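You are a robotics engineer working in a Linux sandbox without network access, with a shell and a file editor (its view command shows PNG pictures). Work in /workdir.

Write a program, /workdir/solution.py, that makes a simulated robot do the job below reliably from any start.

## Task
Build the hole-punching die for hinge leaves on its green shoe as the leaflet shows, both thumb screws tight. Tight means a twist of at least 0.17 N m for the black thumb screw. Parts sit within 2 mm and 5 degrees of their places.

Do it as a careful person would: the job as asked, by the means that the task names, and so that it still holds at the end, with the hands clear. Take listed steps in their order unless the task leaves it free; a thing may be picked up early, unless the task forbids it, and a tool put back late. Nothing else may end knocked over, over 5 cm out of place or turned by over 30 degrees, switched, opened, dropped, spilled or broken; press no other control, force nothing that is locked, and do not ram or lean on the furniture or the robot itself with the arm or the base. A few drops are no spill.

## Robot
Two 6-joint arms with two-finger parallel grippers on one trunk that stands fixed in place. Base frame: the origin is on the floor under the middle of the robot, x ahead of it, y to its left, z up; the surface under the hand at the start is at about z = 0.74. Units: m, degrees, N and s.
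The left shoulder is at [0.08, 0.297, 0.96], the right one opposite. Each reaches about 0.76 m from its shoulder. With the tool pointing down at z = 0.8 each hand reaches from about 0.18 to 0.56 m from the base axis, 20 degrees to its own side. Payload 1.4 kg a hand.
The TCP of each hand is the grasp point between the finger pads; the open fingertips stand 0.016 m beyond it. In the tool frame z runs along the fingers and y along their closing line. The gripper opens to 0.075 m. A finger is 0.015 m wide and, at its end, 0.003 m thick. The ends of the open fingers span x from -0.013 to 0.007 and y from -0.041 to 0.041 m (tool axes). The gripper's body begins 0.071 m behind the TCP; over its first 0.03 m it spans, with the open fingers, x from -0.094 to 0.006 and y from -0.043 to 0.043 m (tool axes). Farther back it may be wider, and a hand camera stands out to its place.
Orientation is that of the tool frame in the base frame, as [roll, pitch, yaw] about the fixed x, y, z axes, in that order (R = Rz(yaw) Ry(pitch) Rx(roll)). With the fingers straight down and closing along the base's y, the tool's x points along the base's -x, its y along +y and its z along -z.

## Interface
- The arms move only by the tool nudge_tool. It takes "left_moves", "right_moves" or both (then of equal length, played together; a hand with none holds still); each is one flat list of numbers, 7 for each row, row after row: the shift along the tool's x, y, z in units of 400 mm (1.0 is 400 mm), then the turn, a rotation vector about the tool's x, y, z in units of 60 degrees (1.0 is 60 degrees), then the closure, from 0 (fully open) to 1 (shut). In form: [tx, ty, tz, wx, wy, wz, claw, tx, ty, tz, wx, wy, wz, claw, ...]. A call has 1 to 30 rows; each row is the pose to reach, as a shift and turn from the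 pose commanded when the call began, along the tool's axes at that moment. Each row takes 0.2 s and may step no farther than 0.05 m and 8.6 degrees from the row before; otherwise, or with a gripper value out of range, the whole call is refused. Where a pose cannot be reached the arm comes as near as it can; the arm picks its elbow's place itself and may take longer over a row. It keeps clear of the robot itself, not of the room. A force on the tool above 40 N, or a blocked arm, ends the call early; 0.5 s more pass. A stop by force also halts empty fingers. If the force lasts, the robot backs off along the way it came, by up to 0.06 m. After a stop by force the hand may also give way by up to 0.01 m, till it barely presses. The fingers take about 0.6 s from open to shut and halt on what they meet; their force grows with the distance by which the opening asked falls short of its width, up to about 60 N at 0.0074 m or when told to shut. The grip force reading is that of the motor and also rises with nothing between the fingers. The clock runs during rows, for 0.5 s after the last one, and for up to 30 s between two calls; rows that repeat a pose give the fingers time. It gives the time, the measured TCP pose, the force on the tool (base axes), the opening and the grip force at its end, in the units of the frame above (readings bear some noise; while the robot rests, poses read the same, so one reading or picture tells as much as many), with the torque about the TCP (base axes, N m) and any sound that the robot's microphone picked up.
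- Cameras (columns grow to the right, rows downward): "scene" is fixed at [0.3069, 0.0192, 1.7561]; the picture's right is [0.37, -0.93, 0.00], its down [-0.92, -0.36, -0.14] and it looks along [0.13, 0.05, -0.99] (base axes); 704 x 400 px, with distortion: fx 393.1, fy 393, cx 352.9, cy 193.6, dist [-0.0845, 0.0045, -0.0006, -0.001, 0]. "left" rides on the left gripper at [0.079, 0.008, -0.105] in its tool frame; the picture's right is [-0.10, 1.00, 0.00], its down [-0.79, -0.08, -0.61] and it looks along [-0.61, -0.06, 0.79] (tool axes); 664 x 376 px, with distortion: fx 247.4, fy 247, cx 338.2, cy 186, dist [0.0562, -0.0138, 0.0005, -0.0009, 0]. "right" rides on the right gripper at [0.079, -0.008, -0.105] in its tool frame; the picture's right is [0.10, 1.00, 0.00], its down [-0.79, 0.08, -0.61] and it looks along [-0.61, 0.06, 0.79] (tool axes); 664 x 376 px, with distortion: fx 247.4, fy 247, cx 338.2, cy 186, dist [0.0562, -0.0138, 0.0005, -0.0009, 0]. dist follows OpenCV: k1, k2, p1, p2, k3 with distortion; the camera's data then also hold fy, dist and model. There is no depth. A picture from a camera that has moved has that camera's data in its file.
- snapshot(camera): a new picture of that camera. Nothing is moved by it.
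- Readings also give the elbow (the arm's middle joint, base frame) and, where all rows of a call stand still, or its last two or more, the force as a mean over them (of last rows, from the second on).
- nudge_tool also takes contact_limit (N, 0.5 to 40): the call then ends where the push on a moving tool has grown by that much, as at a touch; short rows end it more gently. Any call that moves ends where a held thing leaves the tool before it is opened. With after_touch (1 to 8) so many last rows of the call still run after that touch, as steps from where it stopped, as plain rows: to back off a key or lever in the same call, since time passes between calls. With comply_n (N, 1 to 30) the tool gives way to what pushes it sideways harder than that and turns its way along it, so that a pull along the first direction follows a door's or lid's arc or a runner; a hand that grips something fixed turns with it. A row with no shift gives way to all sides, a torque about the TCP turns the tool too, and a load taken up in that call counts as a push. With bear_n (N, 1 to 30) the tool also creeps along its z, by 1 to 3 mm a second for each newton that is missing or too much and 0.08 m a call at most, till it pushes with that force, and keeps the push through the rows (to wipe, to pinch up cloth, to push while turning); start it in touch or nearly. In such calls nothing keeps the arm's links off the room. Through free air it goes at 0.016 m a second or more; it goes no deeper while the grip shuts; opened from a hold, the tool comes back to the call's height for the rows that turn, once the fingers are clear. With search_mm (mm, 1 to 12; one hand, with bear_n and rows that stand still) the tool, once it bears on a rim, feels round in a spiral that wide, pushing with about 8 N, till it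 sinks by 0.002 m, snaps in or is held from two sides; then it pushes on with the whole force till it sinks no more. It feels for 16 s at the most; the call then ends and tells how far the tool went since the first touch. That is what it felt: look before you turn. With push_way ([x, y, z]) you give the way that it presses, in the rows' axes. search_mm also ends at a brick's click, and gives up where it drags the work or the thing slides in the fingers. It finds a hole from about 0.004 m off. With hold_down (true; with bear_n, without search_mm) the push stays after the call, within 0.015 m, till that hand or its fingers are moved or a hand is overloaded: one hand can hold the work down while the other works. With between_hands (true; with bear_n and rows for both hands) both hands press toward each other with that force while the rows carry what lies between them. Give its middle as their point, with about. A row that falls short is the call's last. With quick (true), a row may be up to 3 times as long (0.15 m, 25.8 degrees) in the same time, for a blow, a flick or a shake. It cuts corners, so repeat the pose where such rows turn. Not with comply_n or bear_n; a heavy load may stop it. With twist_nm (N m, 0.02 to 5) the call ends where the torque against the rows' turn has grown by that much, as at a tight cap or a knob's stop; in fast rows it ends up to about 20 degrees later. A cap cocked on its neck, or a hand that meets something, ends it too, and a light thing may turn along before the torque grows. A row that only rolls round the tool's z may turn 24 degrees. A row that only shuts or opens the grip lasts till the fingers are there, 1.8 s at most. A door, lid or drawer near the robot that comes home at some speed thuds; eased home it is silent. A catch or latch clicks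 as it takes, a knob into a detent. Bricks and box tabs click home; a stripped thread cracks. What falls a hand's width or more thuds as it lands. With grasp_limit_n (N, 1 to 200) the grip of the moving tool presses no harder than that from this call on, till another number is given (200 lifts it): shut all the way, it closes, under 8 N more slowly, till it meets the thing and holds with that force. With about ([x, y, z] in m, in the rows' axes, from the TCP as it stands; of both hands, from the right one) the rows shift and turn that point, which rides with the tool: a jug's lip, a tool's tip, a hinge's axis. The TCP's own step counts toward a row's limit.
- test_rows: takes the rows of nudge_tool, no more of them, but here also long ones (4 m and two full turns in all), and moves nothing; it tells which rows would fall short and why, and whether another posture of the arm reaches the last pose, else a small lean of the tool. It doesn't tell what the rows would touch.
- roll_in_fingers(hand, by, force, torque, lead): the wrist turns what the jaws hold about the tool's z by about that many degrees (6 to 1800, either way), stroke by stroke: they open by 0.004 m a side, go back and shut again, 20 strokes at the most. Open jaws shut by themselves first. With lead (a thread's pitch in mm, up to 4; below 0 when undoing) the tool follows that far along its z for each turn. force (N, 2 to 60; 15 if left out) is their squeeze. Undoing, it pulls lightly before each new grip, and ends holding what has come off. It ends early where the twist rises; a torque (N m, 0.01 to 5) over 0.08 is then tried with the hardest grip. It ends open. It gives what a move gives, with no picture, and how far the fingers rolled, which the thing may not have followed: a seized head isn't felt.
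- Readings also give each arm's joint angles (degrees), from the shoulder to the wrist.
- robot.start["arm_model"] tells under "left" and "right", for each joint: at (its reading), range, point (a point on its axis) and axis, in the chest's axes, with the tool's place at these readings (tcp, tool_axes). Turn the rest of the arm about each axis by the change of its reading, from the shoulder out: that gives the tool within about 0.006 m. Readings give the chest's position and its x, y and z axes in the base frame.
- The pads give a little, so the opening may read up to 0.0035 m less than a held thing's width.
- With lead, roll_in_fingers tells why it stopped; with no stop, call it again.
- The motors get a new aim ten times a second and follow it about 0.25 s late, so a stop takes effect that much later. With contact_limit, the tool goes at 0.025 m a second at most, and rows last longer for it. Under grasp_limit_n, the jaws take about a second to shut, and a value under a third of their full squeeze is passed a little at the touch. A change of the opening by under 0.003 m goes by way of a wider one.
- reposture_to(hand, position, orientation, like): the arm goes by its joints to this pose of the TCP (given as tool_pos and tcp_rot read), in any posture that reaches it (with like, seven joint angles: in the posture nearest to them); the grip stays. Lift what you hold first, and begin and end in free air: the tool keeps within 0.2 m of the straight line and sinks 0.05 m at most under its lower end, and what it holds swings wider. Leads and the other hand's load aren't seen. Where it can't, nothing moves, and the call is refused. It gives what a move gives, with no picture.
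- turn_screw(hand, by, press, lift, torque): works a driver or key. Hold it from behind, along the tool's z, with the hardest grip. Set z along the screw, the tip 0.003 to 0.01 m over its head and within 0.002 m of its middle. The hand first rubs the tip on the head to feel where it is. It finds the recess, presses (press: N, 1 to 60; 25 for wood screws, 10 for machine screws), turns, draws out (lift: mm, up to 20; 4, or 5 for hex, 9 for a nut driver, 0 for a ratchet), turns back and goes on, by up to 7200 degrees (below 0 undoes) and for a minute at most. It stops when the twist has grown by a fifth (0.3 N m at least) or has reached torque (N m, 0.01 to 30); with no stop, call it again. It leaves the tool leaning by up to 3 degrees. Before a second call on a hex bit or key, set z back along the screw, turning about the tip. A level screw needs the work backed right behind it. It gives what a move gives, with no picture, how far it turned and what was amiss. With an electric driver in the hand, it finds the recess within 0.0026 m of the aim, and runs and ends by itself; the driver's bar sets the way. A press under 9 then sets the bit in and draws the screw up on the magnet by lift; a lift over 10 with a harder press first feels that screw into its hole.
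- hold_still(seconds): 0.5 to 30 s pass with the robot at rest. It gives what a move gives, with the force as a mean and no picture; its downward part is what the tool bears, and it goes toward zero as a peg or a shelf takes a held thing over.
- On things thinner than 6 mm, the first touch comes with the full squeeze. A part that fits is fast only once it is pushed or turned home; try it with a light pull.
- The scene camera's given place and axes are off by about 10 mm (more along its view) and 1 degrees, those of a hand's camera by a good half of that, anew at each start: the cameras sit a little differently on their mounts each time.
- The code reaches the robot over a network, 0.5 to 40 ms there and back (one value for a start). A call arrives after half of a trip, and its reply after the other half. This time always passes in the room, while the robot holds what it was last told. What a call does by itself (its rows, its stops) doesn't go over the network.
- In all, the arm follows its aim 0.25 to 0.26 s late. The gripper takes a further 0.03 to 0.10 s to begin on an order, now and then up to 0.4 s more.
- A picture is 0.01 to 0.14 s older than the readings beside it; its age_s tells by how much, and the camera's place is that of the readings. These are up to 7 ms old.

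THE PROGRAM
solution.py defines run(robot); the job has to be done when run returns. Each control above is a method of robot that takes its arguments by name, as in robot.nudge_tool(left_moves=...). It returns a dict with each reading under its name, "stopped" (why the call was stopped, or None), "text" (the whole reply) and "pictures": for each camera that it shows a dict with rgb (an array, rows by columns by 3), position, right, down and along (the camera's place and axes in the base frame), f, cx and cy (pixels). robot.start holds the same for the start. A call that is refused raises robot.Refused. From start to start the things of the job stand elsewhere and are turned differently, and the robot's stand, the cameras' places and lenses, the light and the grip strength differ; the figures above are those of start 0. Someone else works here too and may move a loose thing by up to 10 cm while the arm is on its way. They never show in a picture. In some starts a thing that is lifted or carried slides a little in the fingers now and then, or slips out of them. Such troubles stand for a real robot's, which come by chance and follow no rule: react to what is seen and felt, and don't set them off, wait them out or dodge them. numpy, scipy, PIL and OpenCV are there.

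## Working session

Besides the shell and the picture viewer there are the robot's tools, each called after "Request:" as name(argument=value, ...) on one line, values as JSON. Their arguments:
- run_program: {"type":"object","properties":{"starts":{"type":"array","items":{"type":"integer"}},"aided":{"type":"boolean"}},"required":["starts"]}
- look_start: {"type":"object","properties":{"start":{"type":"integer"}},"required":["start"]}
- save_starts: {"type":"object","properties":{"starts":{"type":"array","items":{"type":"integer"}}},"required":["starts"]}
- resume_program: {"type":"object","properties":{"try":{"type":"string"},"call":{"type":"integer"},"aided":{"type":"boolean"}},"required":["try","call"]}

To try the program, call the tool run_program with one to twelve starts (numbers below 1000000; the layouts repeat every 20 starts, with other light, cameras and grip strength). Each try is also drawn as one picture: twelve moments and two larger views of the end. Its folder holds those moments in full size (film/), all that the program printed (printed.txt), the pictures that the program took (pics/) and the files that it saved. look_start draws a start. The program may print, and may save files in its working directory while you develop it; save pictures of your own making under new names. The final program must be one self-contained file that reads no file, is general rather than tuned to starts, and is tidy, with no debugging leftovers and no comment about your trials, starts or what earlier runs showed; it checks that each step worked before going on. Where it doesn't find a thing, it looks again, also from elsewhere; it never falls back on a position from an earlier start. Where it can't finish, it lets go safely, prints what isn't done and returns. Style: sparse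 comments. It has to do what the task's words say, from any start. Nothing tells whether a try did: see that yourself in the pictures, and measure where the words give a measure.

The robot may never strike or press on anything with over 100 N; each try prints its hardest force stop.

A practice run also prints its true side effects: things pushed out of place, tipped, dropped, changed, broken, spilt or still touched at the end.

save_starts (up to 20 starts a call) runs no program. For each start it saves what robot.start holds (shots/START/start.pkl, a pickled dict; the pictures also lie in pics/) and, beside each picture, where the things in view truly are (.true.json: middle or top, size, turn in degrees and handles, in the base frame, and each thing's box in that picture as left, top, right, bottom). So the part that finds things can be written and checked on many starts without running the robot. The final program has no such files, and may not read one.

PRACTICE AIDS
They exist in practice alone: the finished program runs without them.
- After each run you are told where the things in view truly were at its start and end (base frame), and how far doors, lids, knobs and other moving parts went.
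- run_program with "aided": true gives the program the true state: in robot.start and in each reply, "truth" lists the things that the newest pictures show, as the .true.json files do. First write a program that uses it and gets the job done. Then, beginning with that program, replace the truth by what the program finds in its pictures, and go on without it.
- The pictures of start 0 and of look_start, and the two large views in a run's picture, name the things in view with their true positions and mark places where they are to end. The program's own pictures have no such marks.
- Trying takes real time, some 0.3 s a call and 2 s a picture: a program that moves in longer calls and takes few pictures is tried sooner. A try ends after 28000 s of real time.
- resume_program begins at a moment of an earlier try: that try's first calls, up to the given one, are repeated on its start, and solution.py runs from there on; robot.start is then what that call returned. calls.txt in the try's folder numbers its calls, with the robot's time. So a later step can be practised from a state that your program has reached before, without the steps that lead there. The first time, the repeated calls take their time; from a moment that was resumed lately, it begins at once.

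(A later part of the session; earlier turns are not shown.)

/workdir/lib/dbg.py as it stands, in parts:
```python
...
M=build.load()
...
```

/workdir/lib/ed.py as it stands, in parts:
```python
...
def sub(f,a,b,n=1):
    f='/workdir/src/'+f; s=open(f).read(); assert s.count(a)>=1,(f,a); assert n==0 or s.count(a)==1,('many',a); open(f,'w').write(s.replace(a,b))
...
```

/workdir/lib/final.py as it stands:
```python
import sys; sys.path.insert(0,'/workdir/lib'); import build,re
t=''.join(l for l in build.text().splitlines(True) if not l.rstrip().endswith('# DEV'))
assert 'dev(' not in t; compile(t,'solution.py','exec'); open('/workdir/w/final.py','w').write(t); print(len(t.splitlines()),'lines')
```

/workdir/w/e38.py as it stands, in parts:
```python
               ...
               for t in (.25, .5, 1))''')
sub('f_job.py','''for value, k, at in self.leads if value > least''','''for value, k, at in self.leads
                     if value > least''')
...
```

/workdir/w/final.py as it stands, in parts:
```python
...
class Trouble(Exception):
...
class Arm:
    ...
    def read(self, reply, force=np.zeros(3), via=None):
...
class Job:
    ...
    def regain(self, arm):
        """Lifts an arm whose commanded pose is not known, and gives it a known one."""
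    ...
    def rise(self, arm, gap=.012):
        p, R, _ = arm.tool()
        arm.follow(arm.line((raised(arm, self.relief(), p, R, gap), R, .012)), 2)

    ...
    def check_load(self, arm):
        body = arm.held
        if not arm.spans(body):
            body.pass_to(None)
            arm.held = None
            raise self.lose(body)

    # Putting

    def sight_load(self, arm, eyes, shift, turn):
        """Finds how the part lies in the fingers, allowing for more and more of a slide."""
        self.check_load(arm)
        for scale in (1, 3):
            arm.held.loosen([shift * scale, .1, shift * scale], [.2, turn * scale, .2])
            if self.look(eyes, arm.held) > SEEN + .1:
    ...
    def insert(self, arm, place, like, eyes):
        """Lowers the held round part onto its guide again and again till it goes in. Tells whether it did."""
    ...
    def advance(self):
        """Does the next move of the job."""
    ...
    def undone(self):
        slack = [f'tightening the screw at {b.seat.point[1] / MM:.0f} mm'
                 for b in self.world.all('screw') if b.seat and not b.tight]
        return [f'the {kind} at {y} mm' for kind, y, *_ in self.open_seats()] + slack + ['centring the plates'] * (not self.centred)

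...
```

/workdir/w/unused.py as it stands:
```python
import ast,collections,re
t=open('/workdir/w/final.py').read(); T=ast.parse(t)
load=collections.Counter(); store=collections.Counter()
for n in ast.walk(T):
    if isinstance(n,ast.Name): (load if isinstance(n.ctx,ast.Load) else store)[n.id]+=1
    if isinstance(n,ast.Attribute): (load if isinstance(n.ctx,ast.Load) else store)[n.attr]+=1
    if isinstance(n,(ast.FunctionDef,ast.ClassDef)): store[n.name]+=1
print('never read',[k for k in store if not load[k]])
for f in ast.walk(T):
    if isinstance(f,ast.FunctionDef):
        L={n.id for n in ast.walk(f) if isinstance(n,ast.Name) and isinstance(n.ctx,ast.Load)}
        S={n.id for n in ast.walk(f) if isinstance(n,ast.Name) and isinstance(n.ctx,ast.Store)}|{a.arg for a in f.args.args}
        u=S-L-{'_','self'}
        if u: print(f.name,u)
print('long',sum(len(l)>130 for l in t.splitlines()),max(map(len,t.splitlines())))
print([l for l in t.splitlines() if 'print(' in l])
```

View /workdir/w/p166.png

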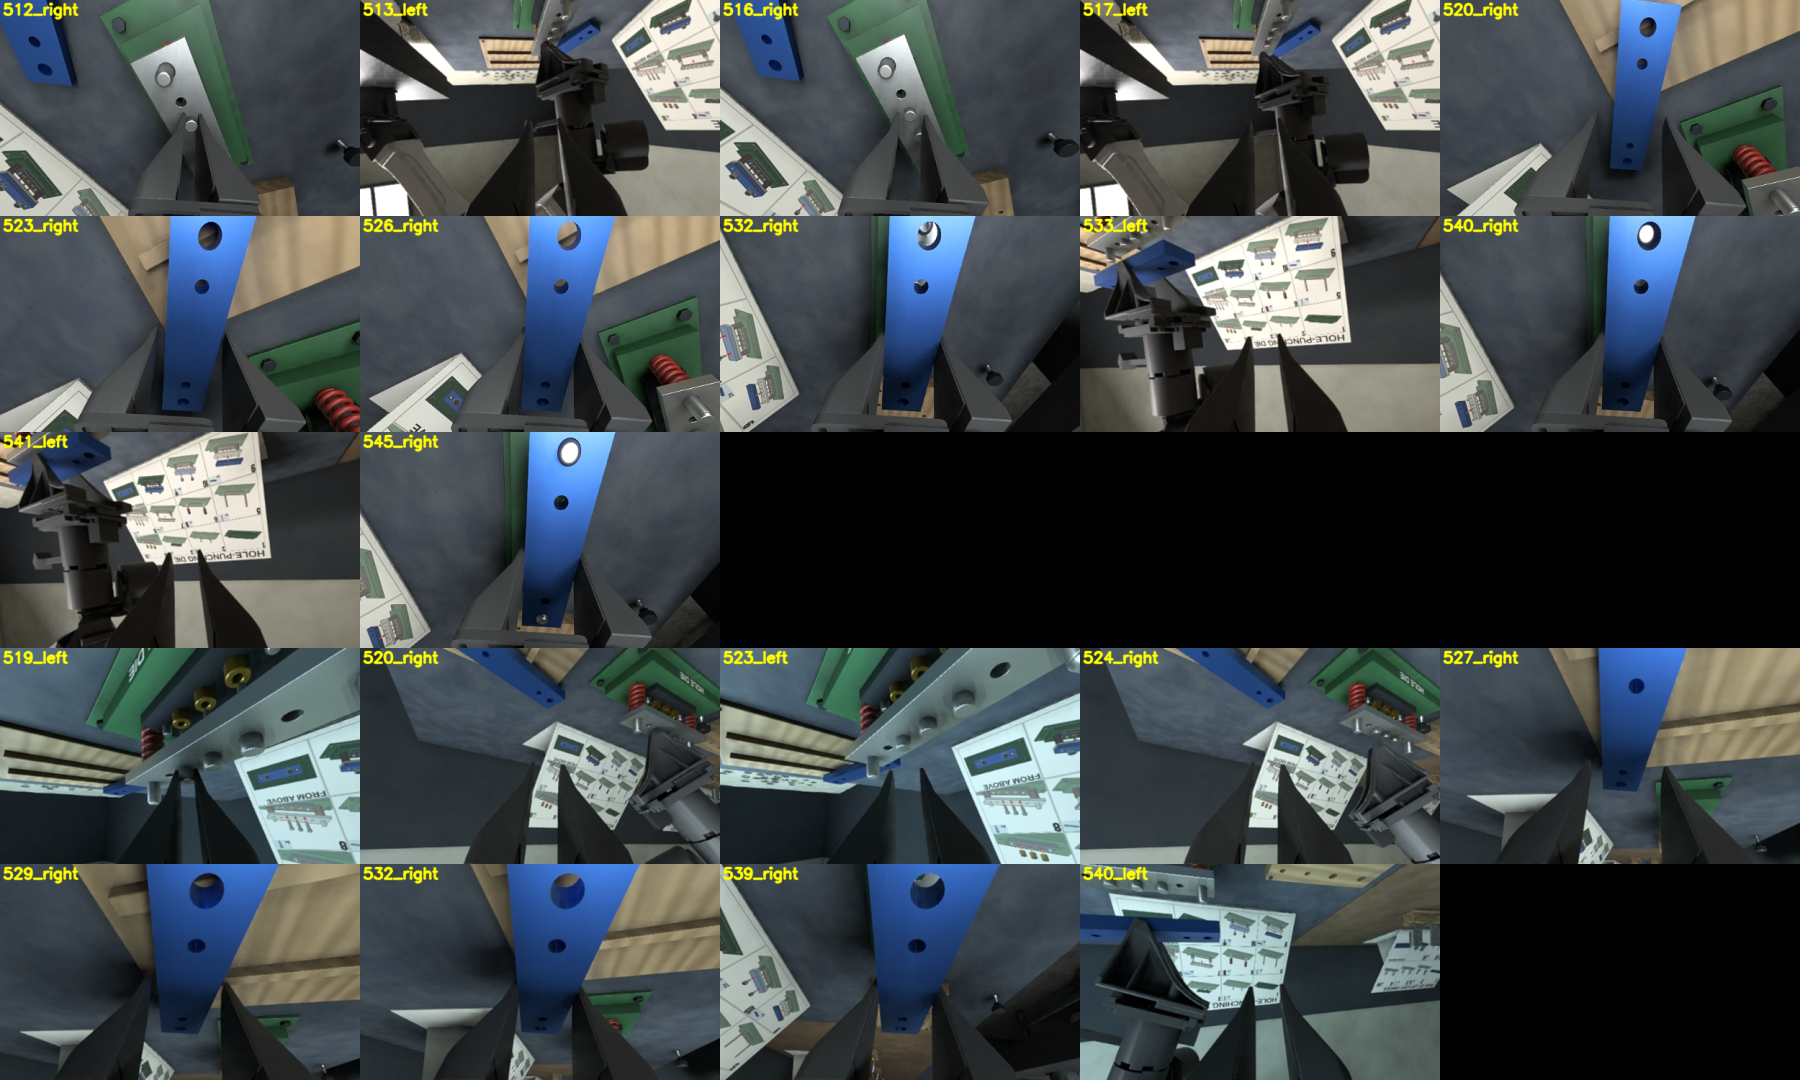

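View /workdir/w/p170.png

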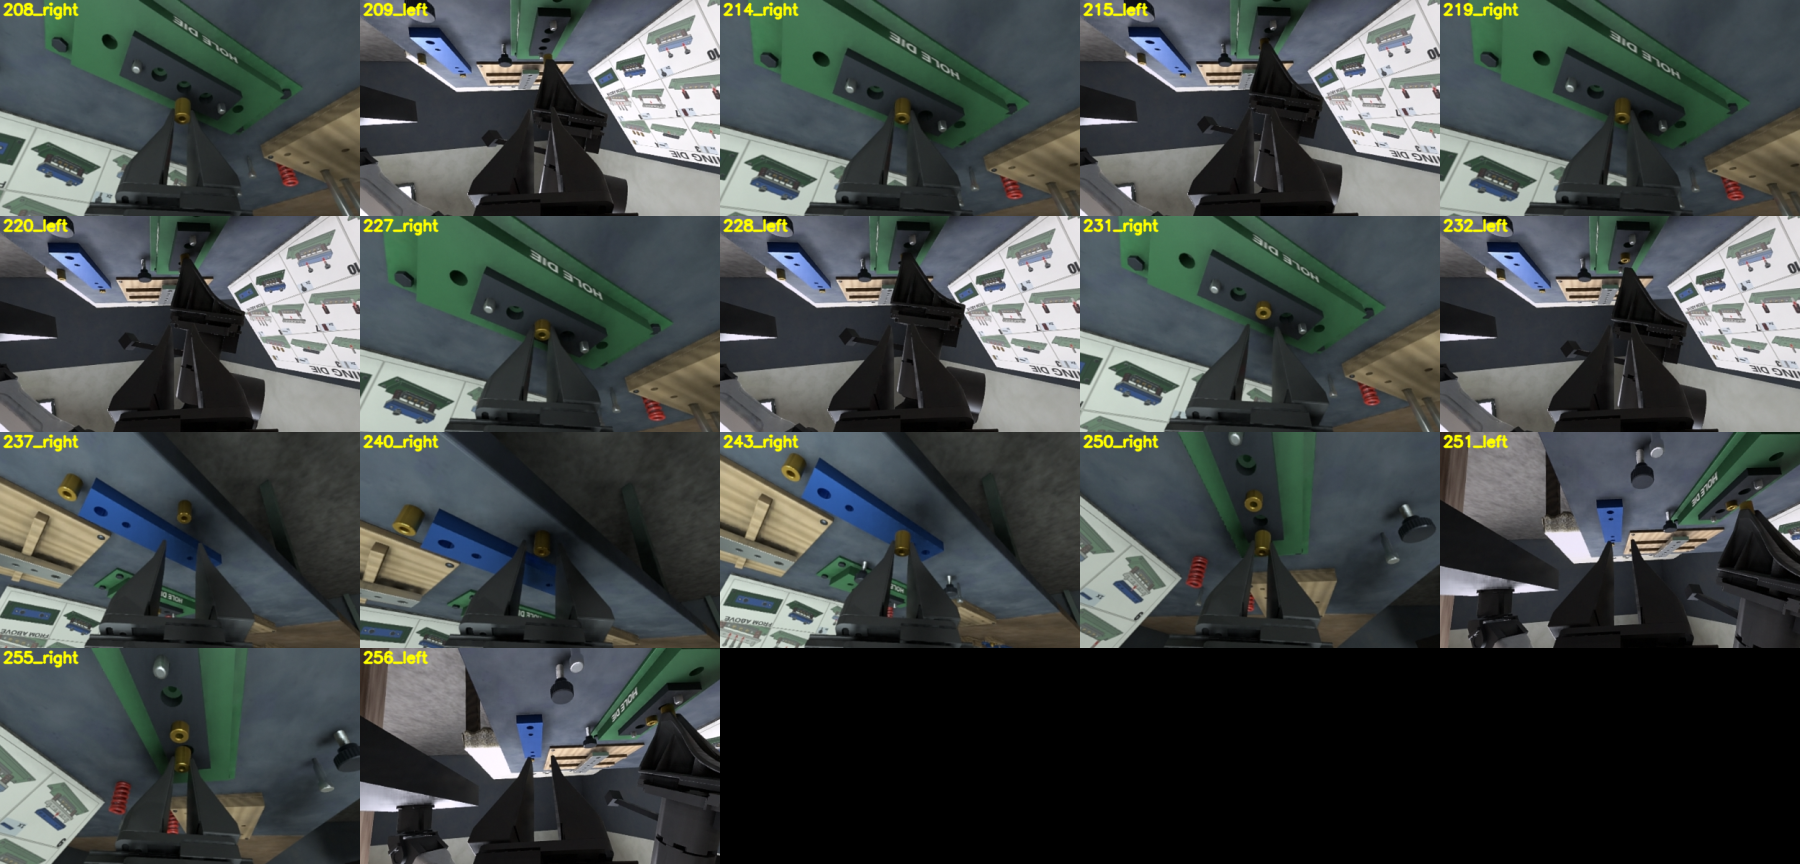

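View /workdir/w/p177.png

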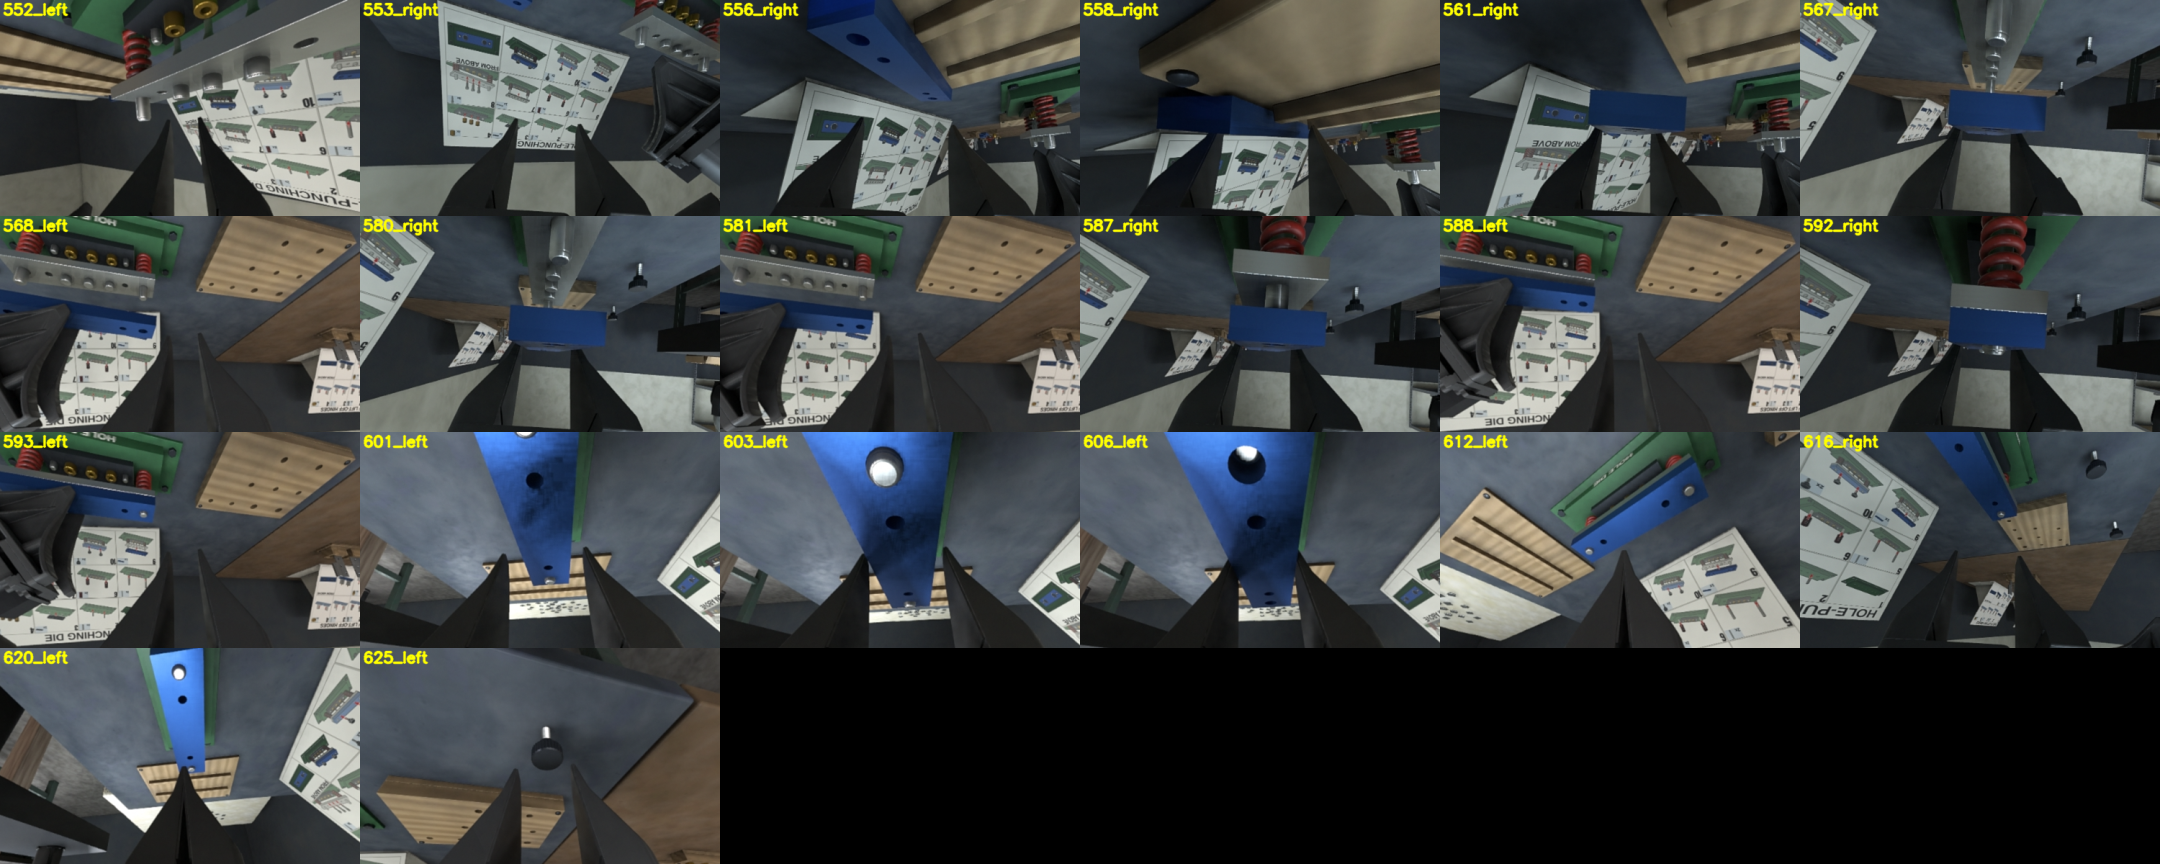

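```bash
cd /workdir; for r in 036_start168 035_start161 035_start162 034_start150; do echo == $r; awk '{printf "%s:%.1f:%s ", $1,$2-p,substr($4,1,4); p=$2; if ($4 ~ /^repo/) printf "<<<<< "} END{print ""}' runs/$r/calls.txt | grep -o "\([0-9]*:[0-9.]*:[a-z]* \)\{10\}<<<<< \([0-9]*:[0-9.]*:[a-z]* \)\{0,5\}" ; done
python - <<'EOF'
import cv2,numpy as np
ims=[]
for n,(x,y) in (('517_left',(340,0)),('533_left',(130,0))):
    im=cv2.imread(f'/workdir/runs/036_start166/pics/{n}.png'); c=im[y:y+110,max(x-90,0):x+90]
    ims.append(cv2.resize((255*(c/255)**.7).astype(np.uint8),(900,550),interpolation=cv2.INTER_CUBIC))
cv2.imwrite('/workdir/w/a.png',np.hstack(ims))
EOF
```

```text
== 036_start168
293:0.0:snap 294:0.0:snap 295:0.5:test 296:5.4:nudg 297:0.0:snap 298:2.6:nudg 299:0.8:nudg 300:1.6:nudg 301:1.5:nudg 302:0.8:repo <<<<< 303:0.0:test 304:3.8:nudg 305:0.0:snap 306:3.4:nudg 307:3.3:nudg 
== 035_start161
230:0.0:snap 231:0.1:test 232:4.8:nudg 233:6.6:nudg 234:1.8:nudg 235:0.2:test 236:4.7:nudg 237:0.1:test 238:2.0:nudg 239:0.7:repo <<<<< 240:1.0:test 241:0.8:repo 
== 035_start162
449:0.1:snap 450:0.0:snap 451:0.7:test 452:5.7:nudg 453:0.0:snap 454:3.2:nudg 455:2.6:nudg 456:2.3:nudg 457:1.8:nudg 458:0.7:repo <<<<< 459:0.1:test 460:4.0:nudg 461:0.0:snap 462:3.2:nudg 463:0.1:snap 
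== 034_start150
144:0.1:snap 145:0.0:snap 146:1.2:test 147:5.5:nudg 148:6.0:nudg 149:0.1:snap 150:3.0:nudg 151:2.1:nudg 152:2.5:nudg 153:0.7:repo <<<<< 154:0.0:test 155:3.6:nudg 156:0.1:snap 157:3.6:nudg 158:0.0:snap 
386:3.5:nudg 387:3.3:nudg 388:3.4:nudg 389:3.3:nudg 390:3.4:nudg 391:1.5:nudg 392:0.1:snap 393:0.0:snap 394:0.8:nudg 395:0.8:repo <<<<< 396:1.1:nudg 397:0.1:snap 398:0.0:snap 399:2.3:nudg 400:0.1:snap 
404:3.4:nudg 405:3.5:nudg 406:3.4:nudg 407:1.5:nudg 408:1.6:nudg 409:1.5:nudg 410:0.1:snap 411:0.0:snap 412:1.0:nudg 413:0.8:repo <<<<< 414:1.2:nudg 415:0.0:snap 416:0.0:snap 417:1.5:nudg 418:1.7:nudg 
```

View /workdir/w/a.png

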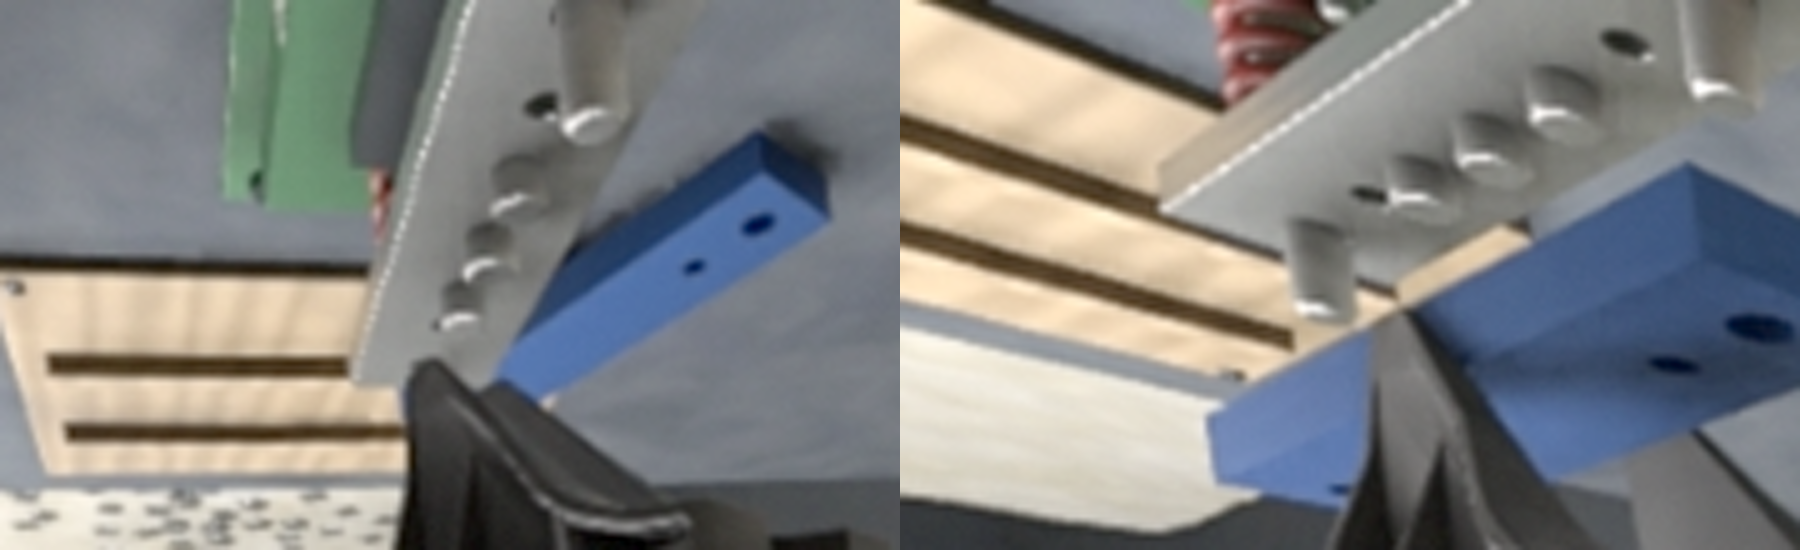

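```bash
cd /workdir; python - <<'EOF'
import sys; sys.path.insert(0,'lib')
from ed import sub
sub('f_job.py','''        arm.held = None
        arm.grip(opening)
        self.rise(arm)

    def seat(''','''        arm.held = None
        try:
            arm.grip(opening)
            self.rise(arm)
        except Trouble:
            if not arm.adrift:
                raise
            self.regain(arm)

    def seat(''')
EOF
python lib/final.py; diff w/final.py w/final_036.py
cat > w/inject.py <<'EOF'
# replays the top plate of a logged run, with the arm falling short as the fingers open
import sys; sys.path.insert(0,'/workdir/lib'); sys.path.insert(0,'/workdir/w')
from replay import *
import io,contextlib
grip=M.Arm.grip
def faulty(arm,opening,*a):
    grip(arm,opening,*a)
    if opening>0:
        arm.adrift=True; print('   fault injected',file=sys.__stdout__); raise M.Trouble('the arm fell short')
def anchor(arm): arm.adrift=False; print('   anchored',file=sys.__stdout__)
M.Arm.grip=faulty; M.Arm.anchor=anchor
for run in sys.argv[1:]:
    n=int([l for l in open(f'/workdir/runs/{run}/out.txt') if l.startswith('[checkpoint punch at -26')][0].split('call ')[1].split()[0])
    job,rb=load(run,n); before=job.undone()[0]
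    with contextlib.redirect_stdout(io.StringIO()):
        try:
            for _ in range(4):
                job.advance()
                if job.undone()[0]!=before: break
        except (Done,M.Trouble) as d: print('   ended:',d,file=sys.__stdout__)
    print(run,before,'->',job.undone()[0])
EOF
timeout 300 python w/inject.py 033_start104 033_start110 033_start123 033_start132; python w/unused.py | tail -5
```

```text
2733 lines
2303,2309c2303,2304
<         try:
<             arm.grip(opening)
<             self.rise(arm)
<         except Trouble:
<             if not arm.adrift:
<                 raise
<             self.regain(arm)
---
>         arm.grip(opening)
>         self.rise(arm)
   fault injected
   anchored
033_start104 the top plate at 0 mm -> the screw at 46 mm
   fault injected
   anchored
033_start110 the top plate at 0 mm -> the screw at 46 mm
   fault injected
   anchored
033_start123 the top plate at 0 mm -> the screw at 46 mm
   fault injected
   anchored
033_start132 the top plate at 0 mm -> the screw at 46 mm
never read ['run', 'GAIN', '_']
edges {'eye'}
quarters {'eye', 'steps'}
long 3 132
["                    print(f'Setback with {before[0]}: {trouble}.')", "                    print(f'The {arm.name} hand: {trouble}.')", "        print('The die is built and both screws are tight.')", '        print(f\'Stopped: {trouble}. Not done: {", ".join(job.undone())}.\')']
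```

```bash
cd /workdir; cp w/final.py solution.py; cp w/final.py w/final_037.py; cp -r src w/src_037; python -c "import ast;ast.parse(open('solution.py').read());print('ok')"
```

```text
ok
```

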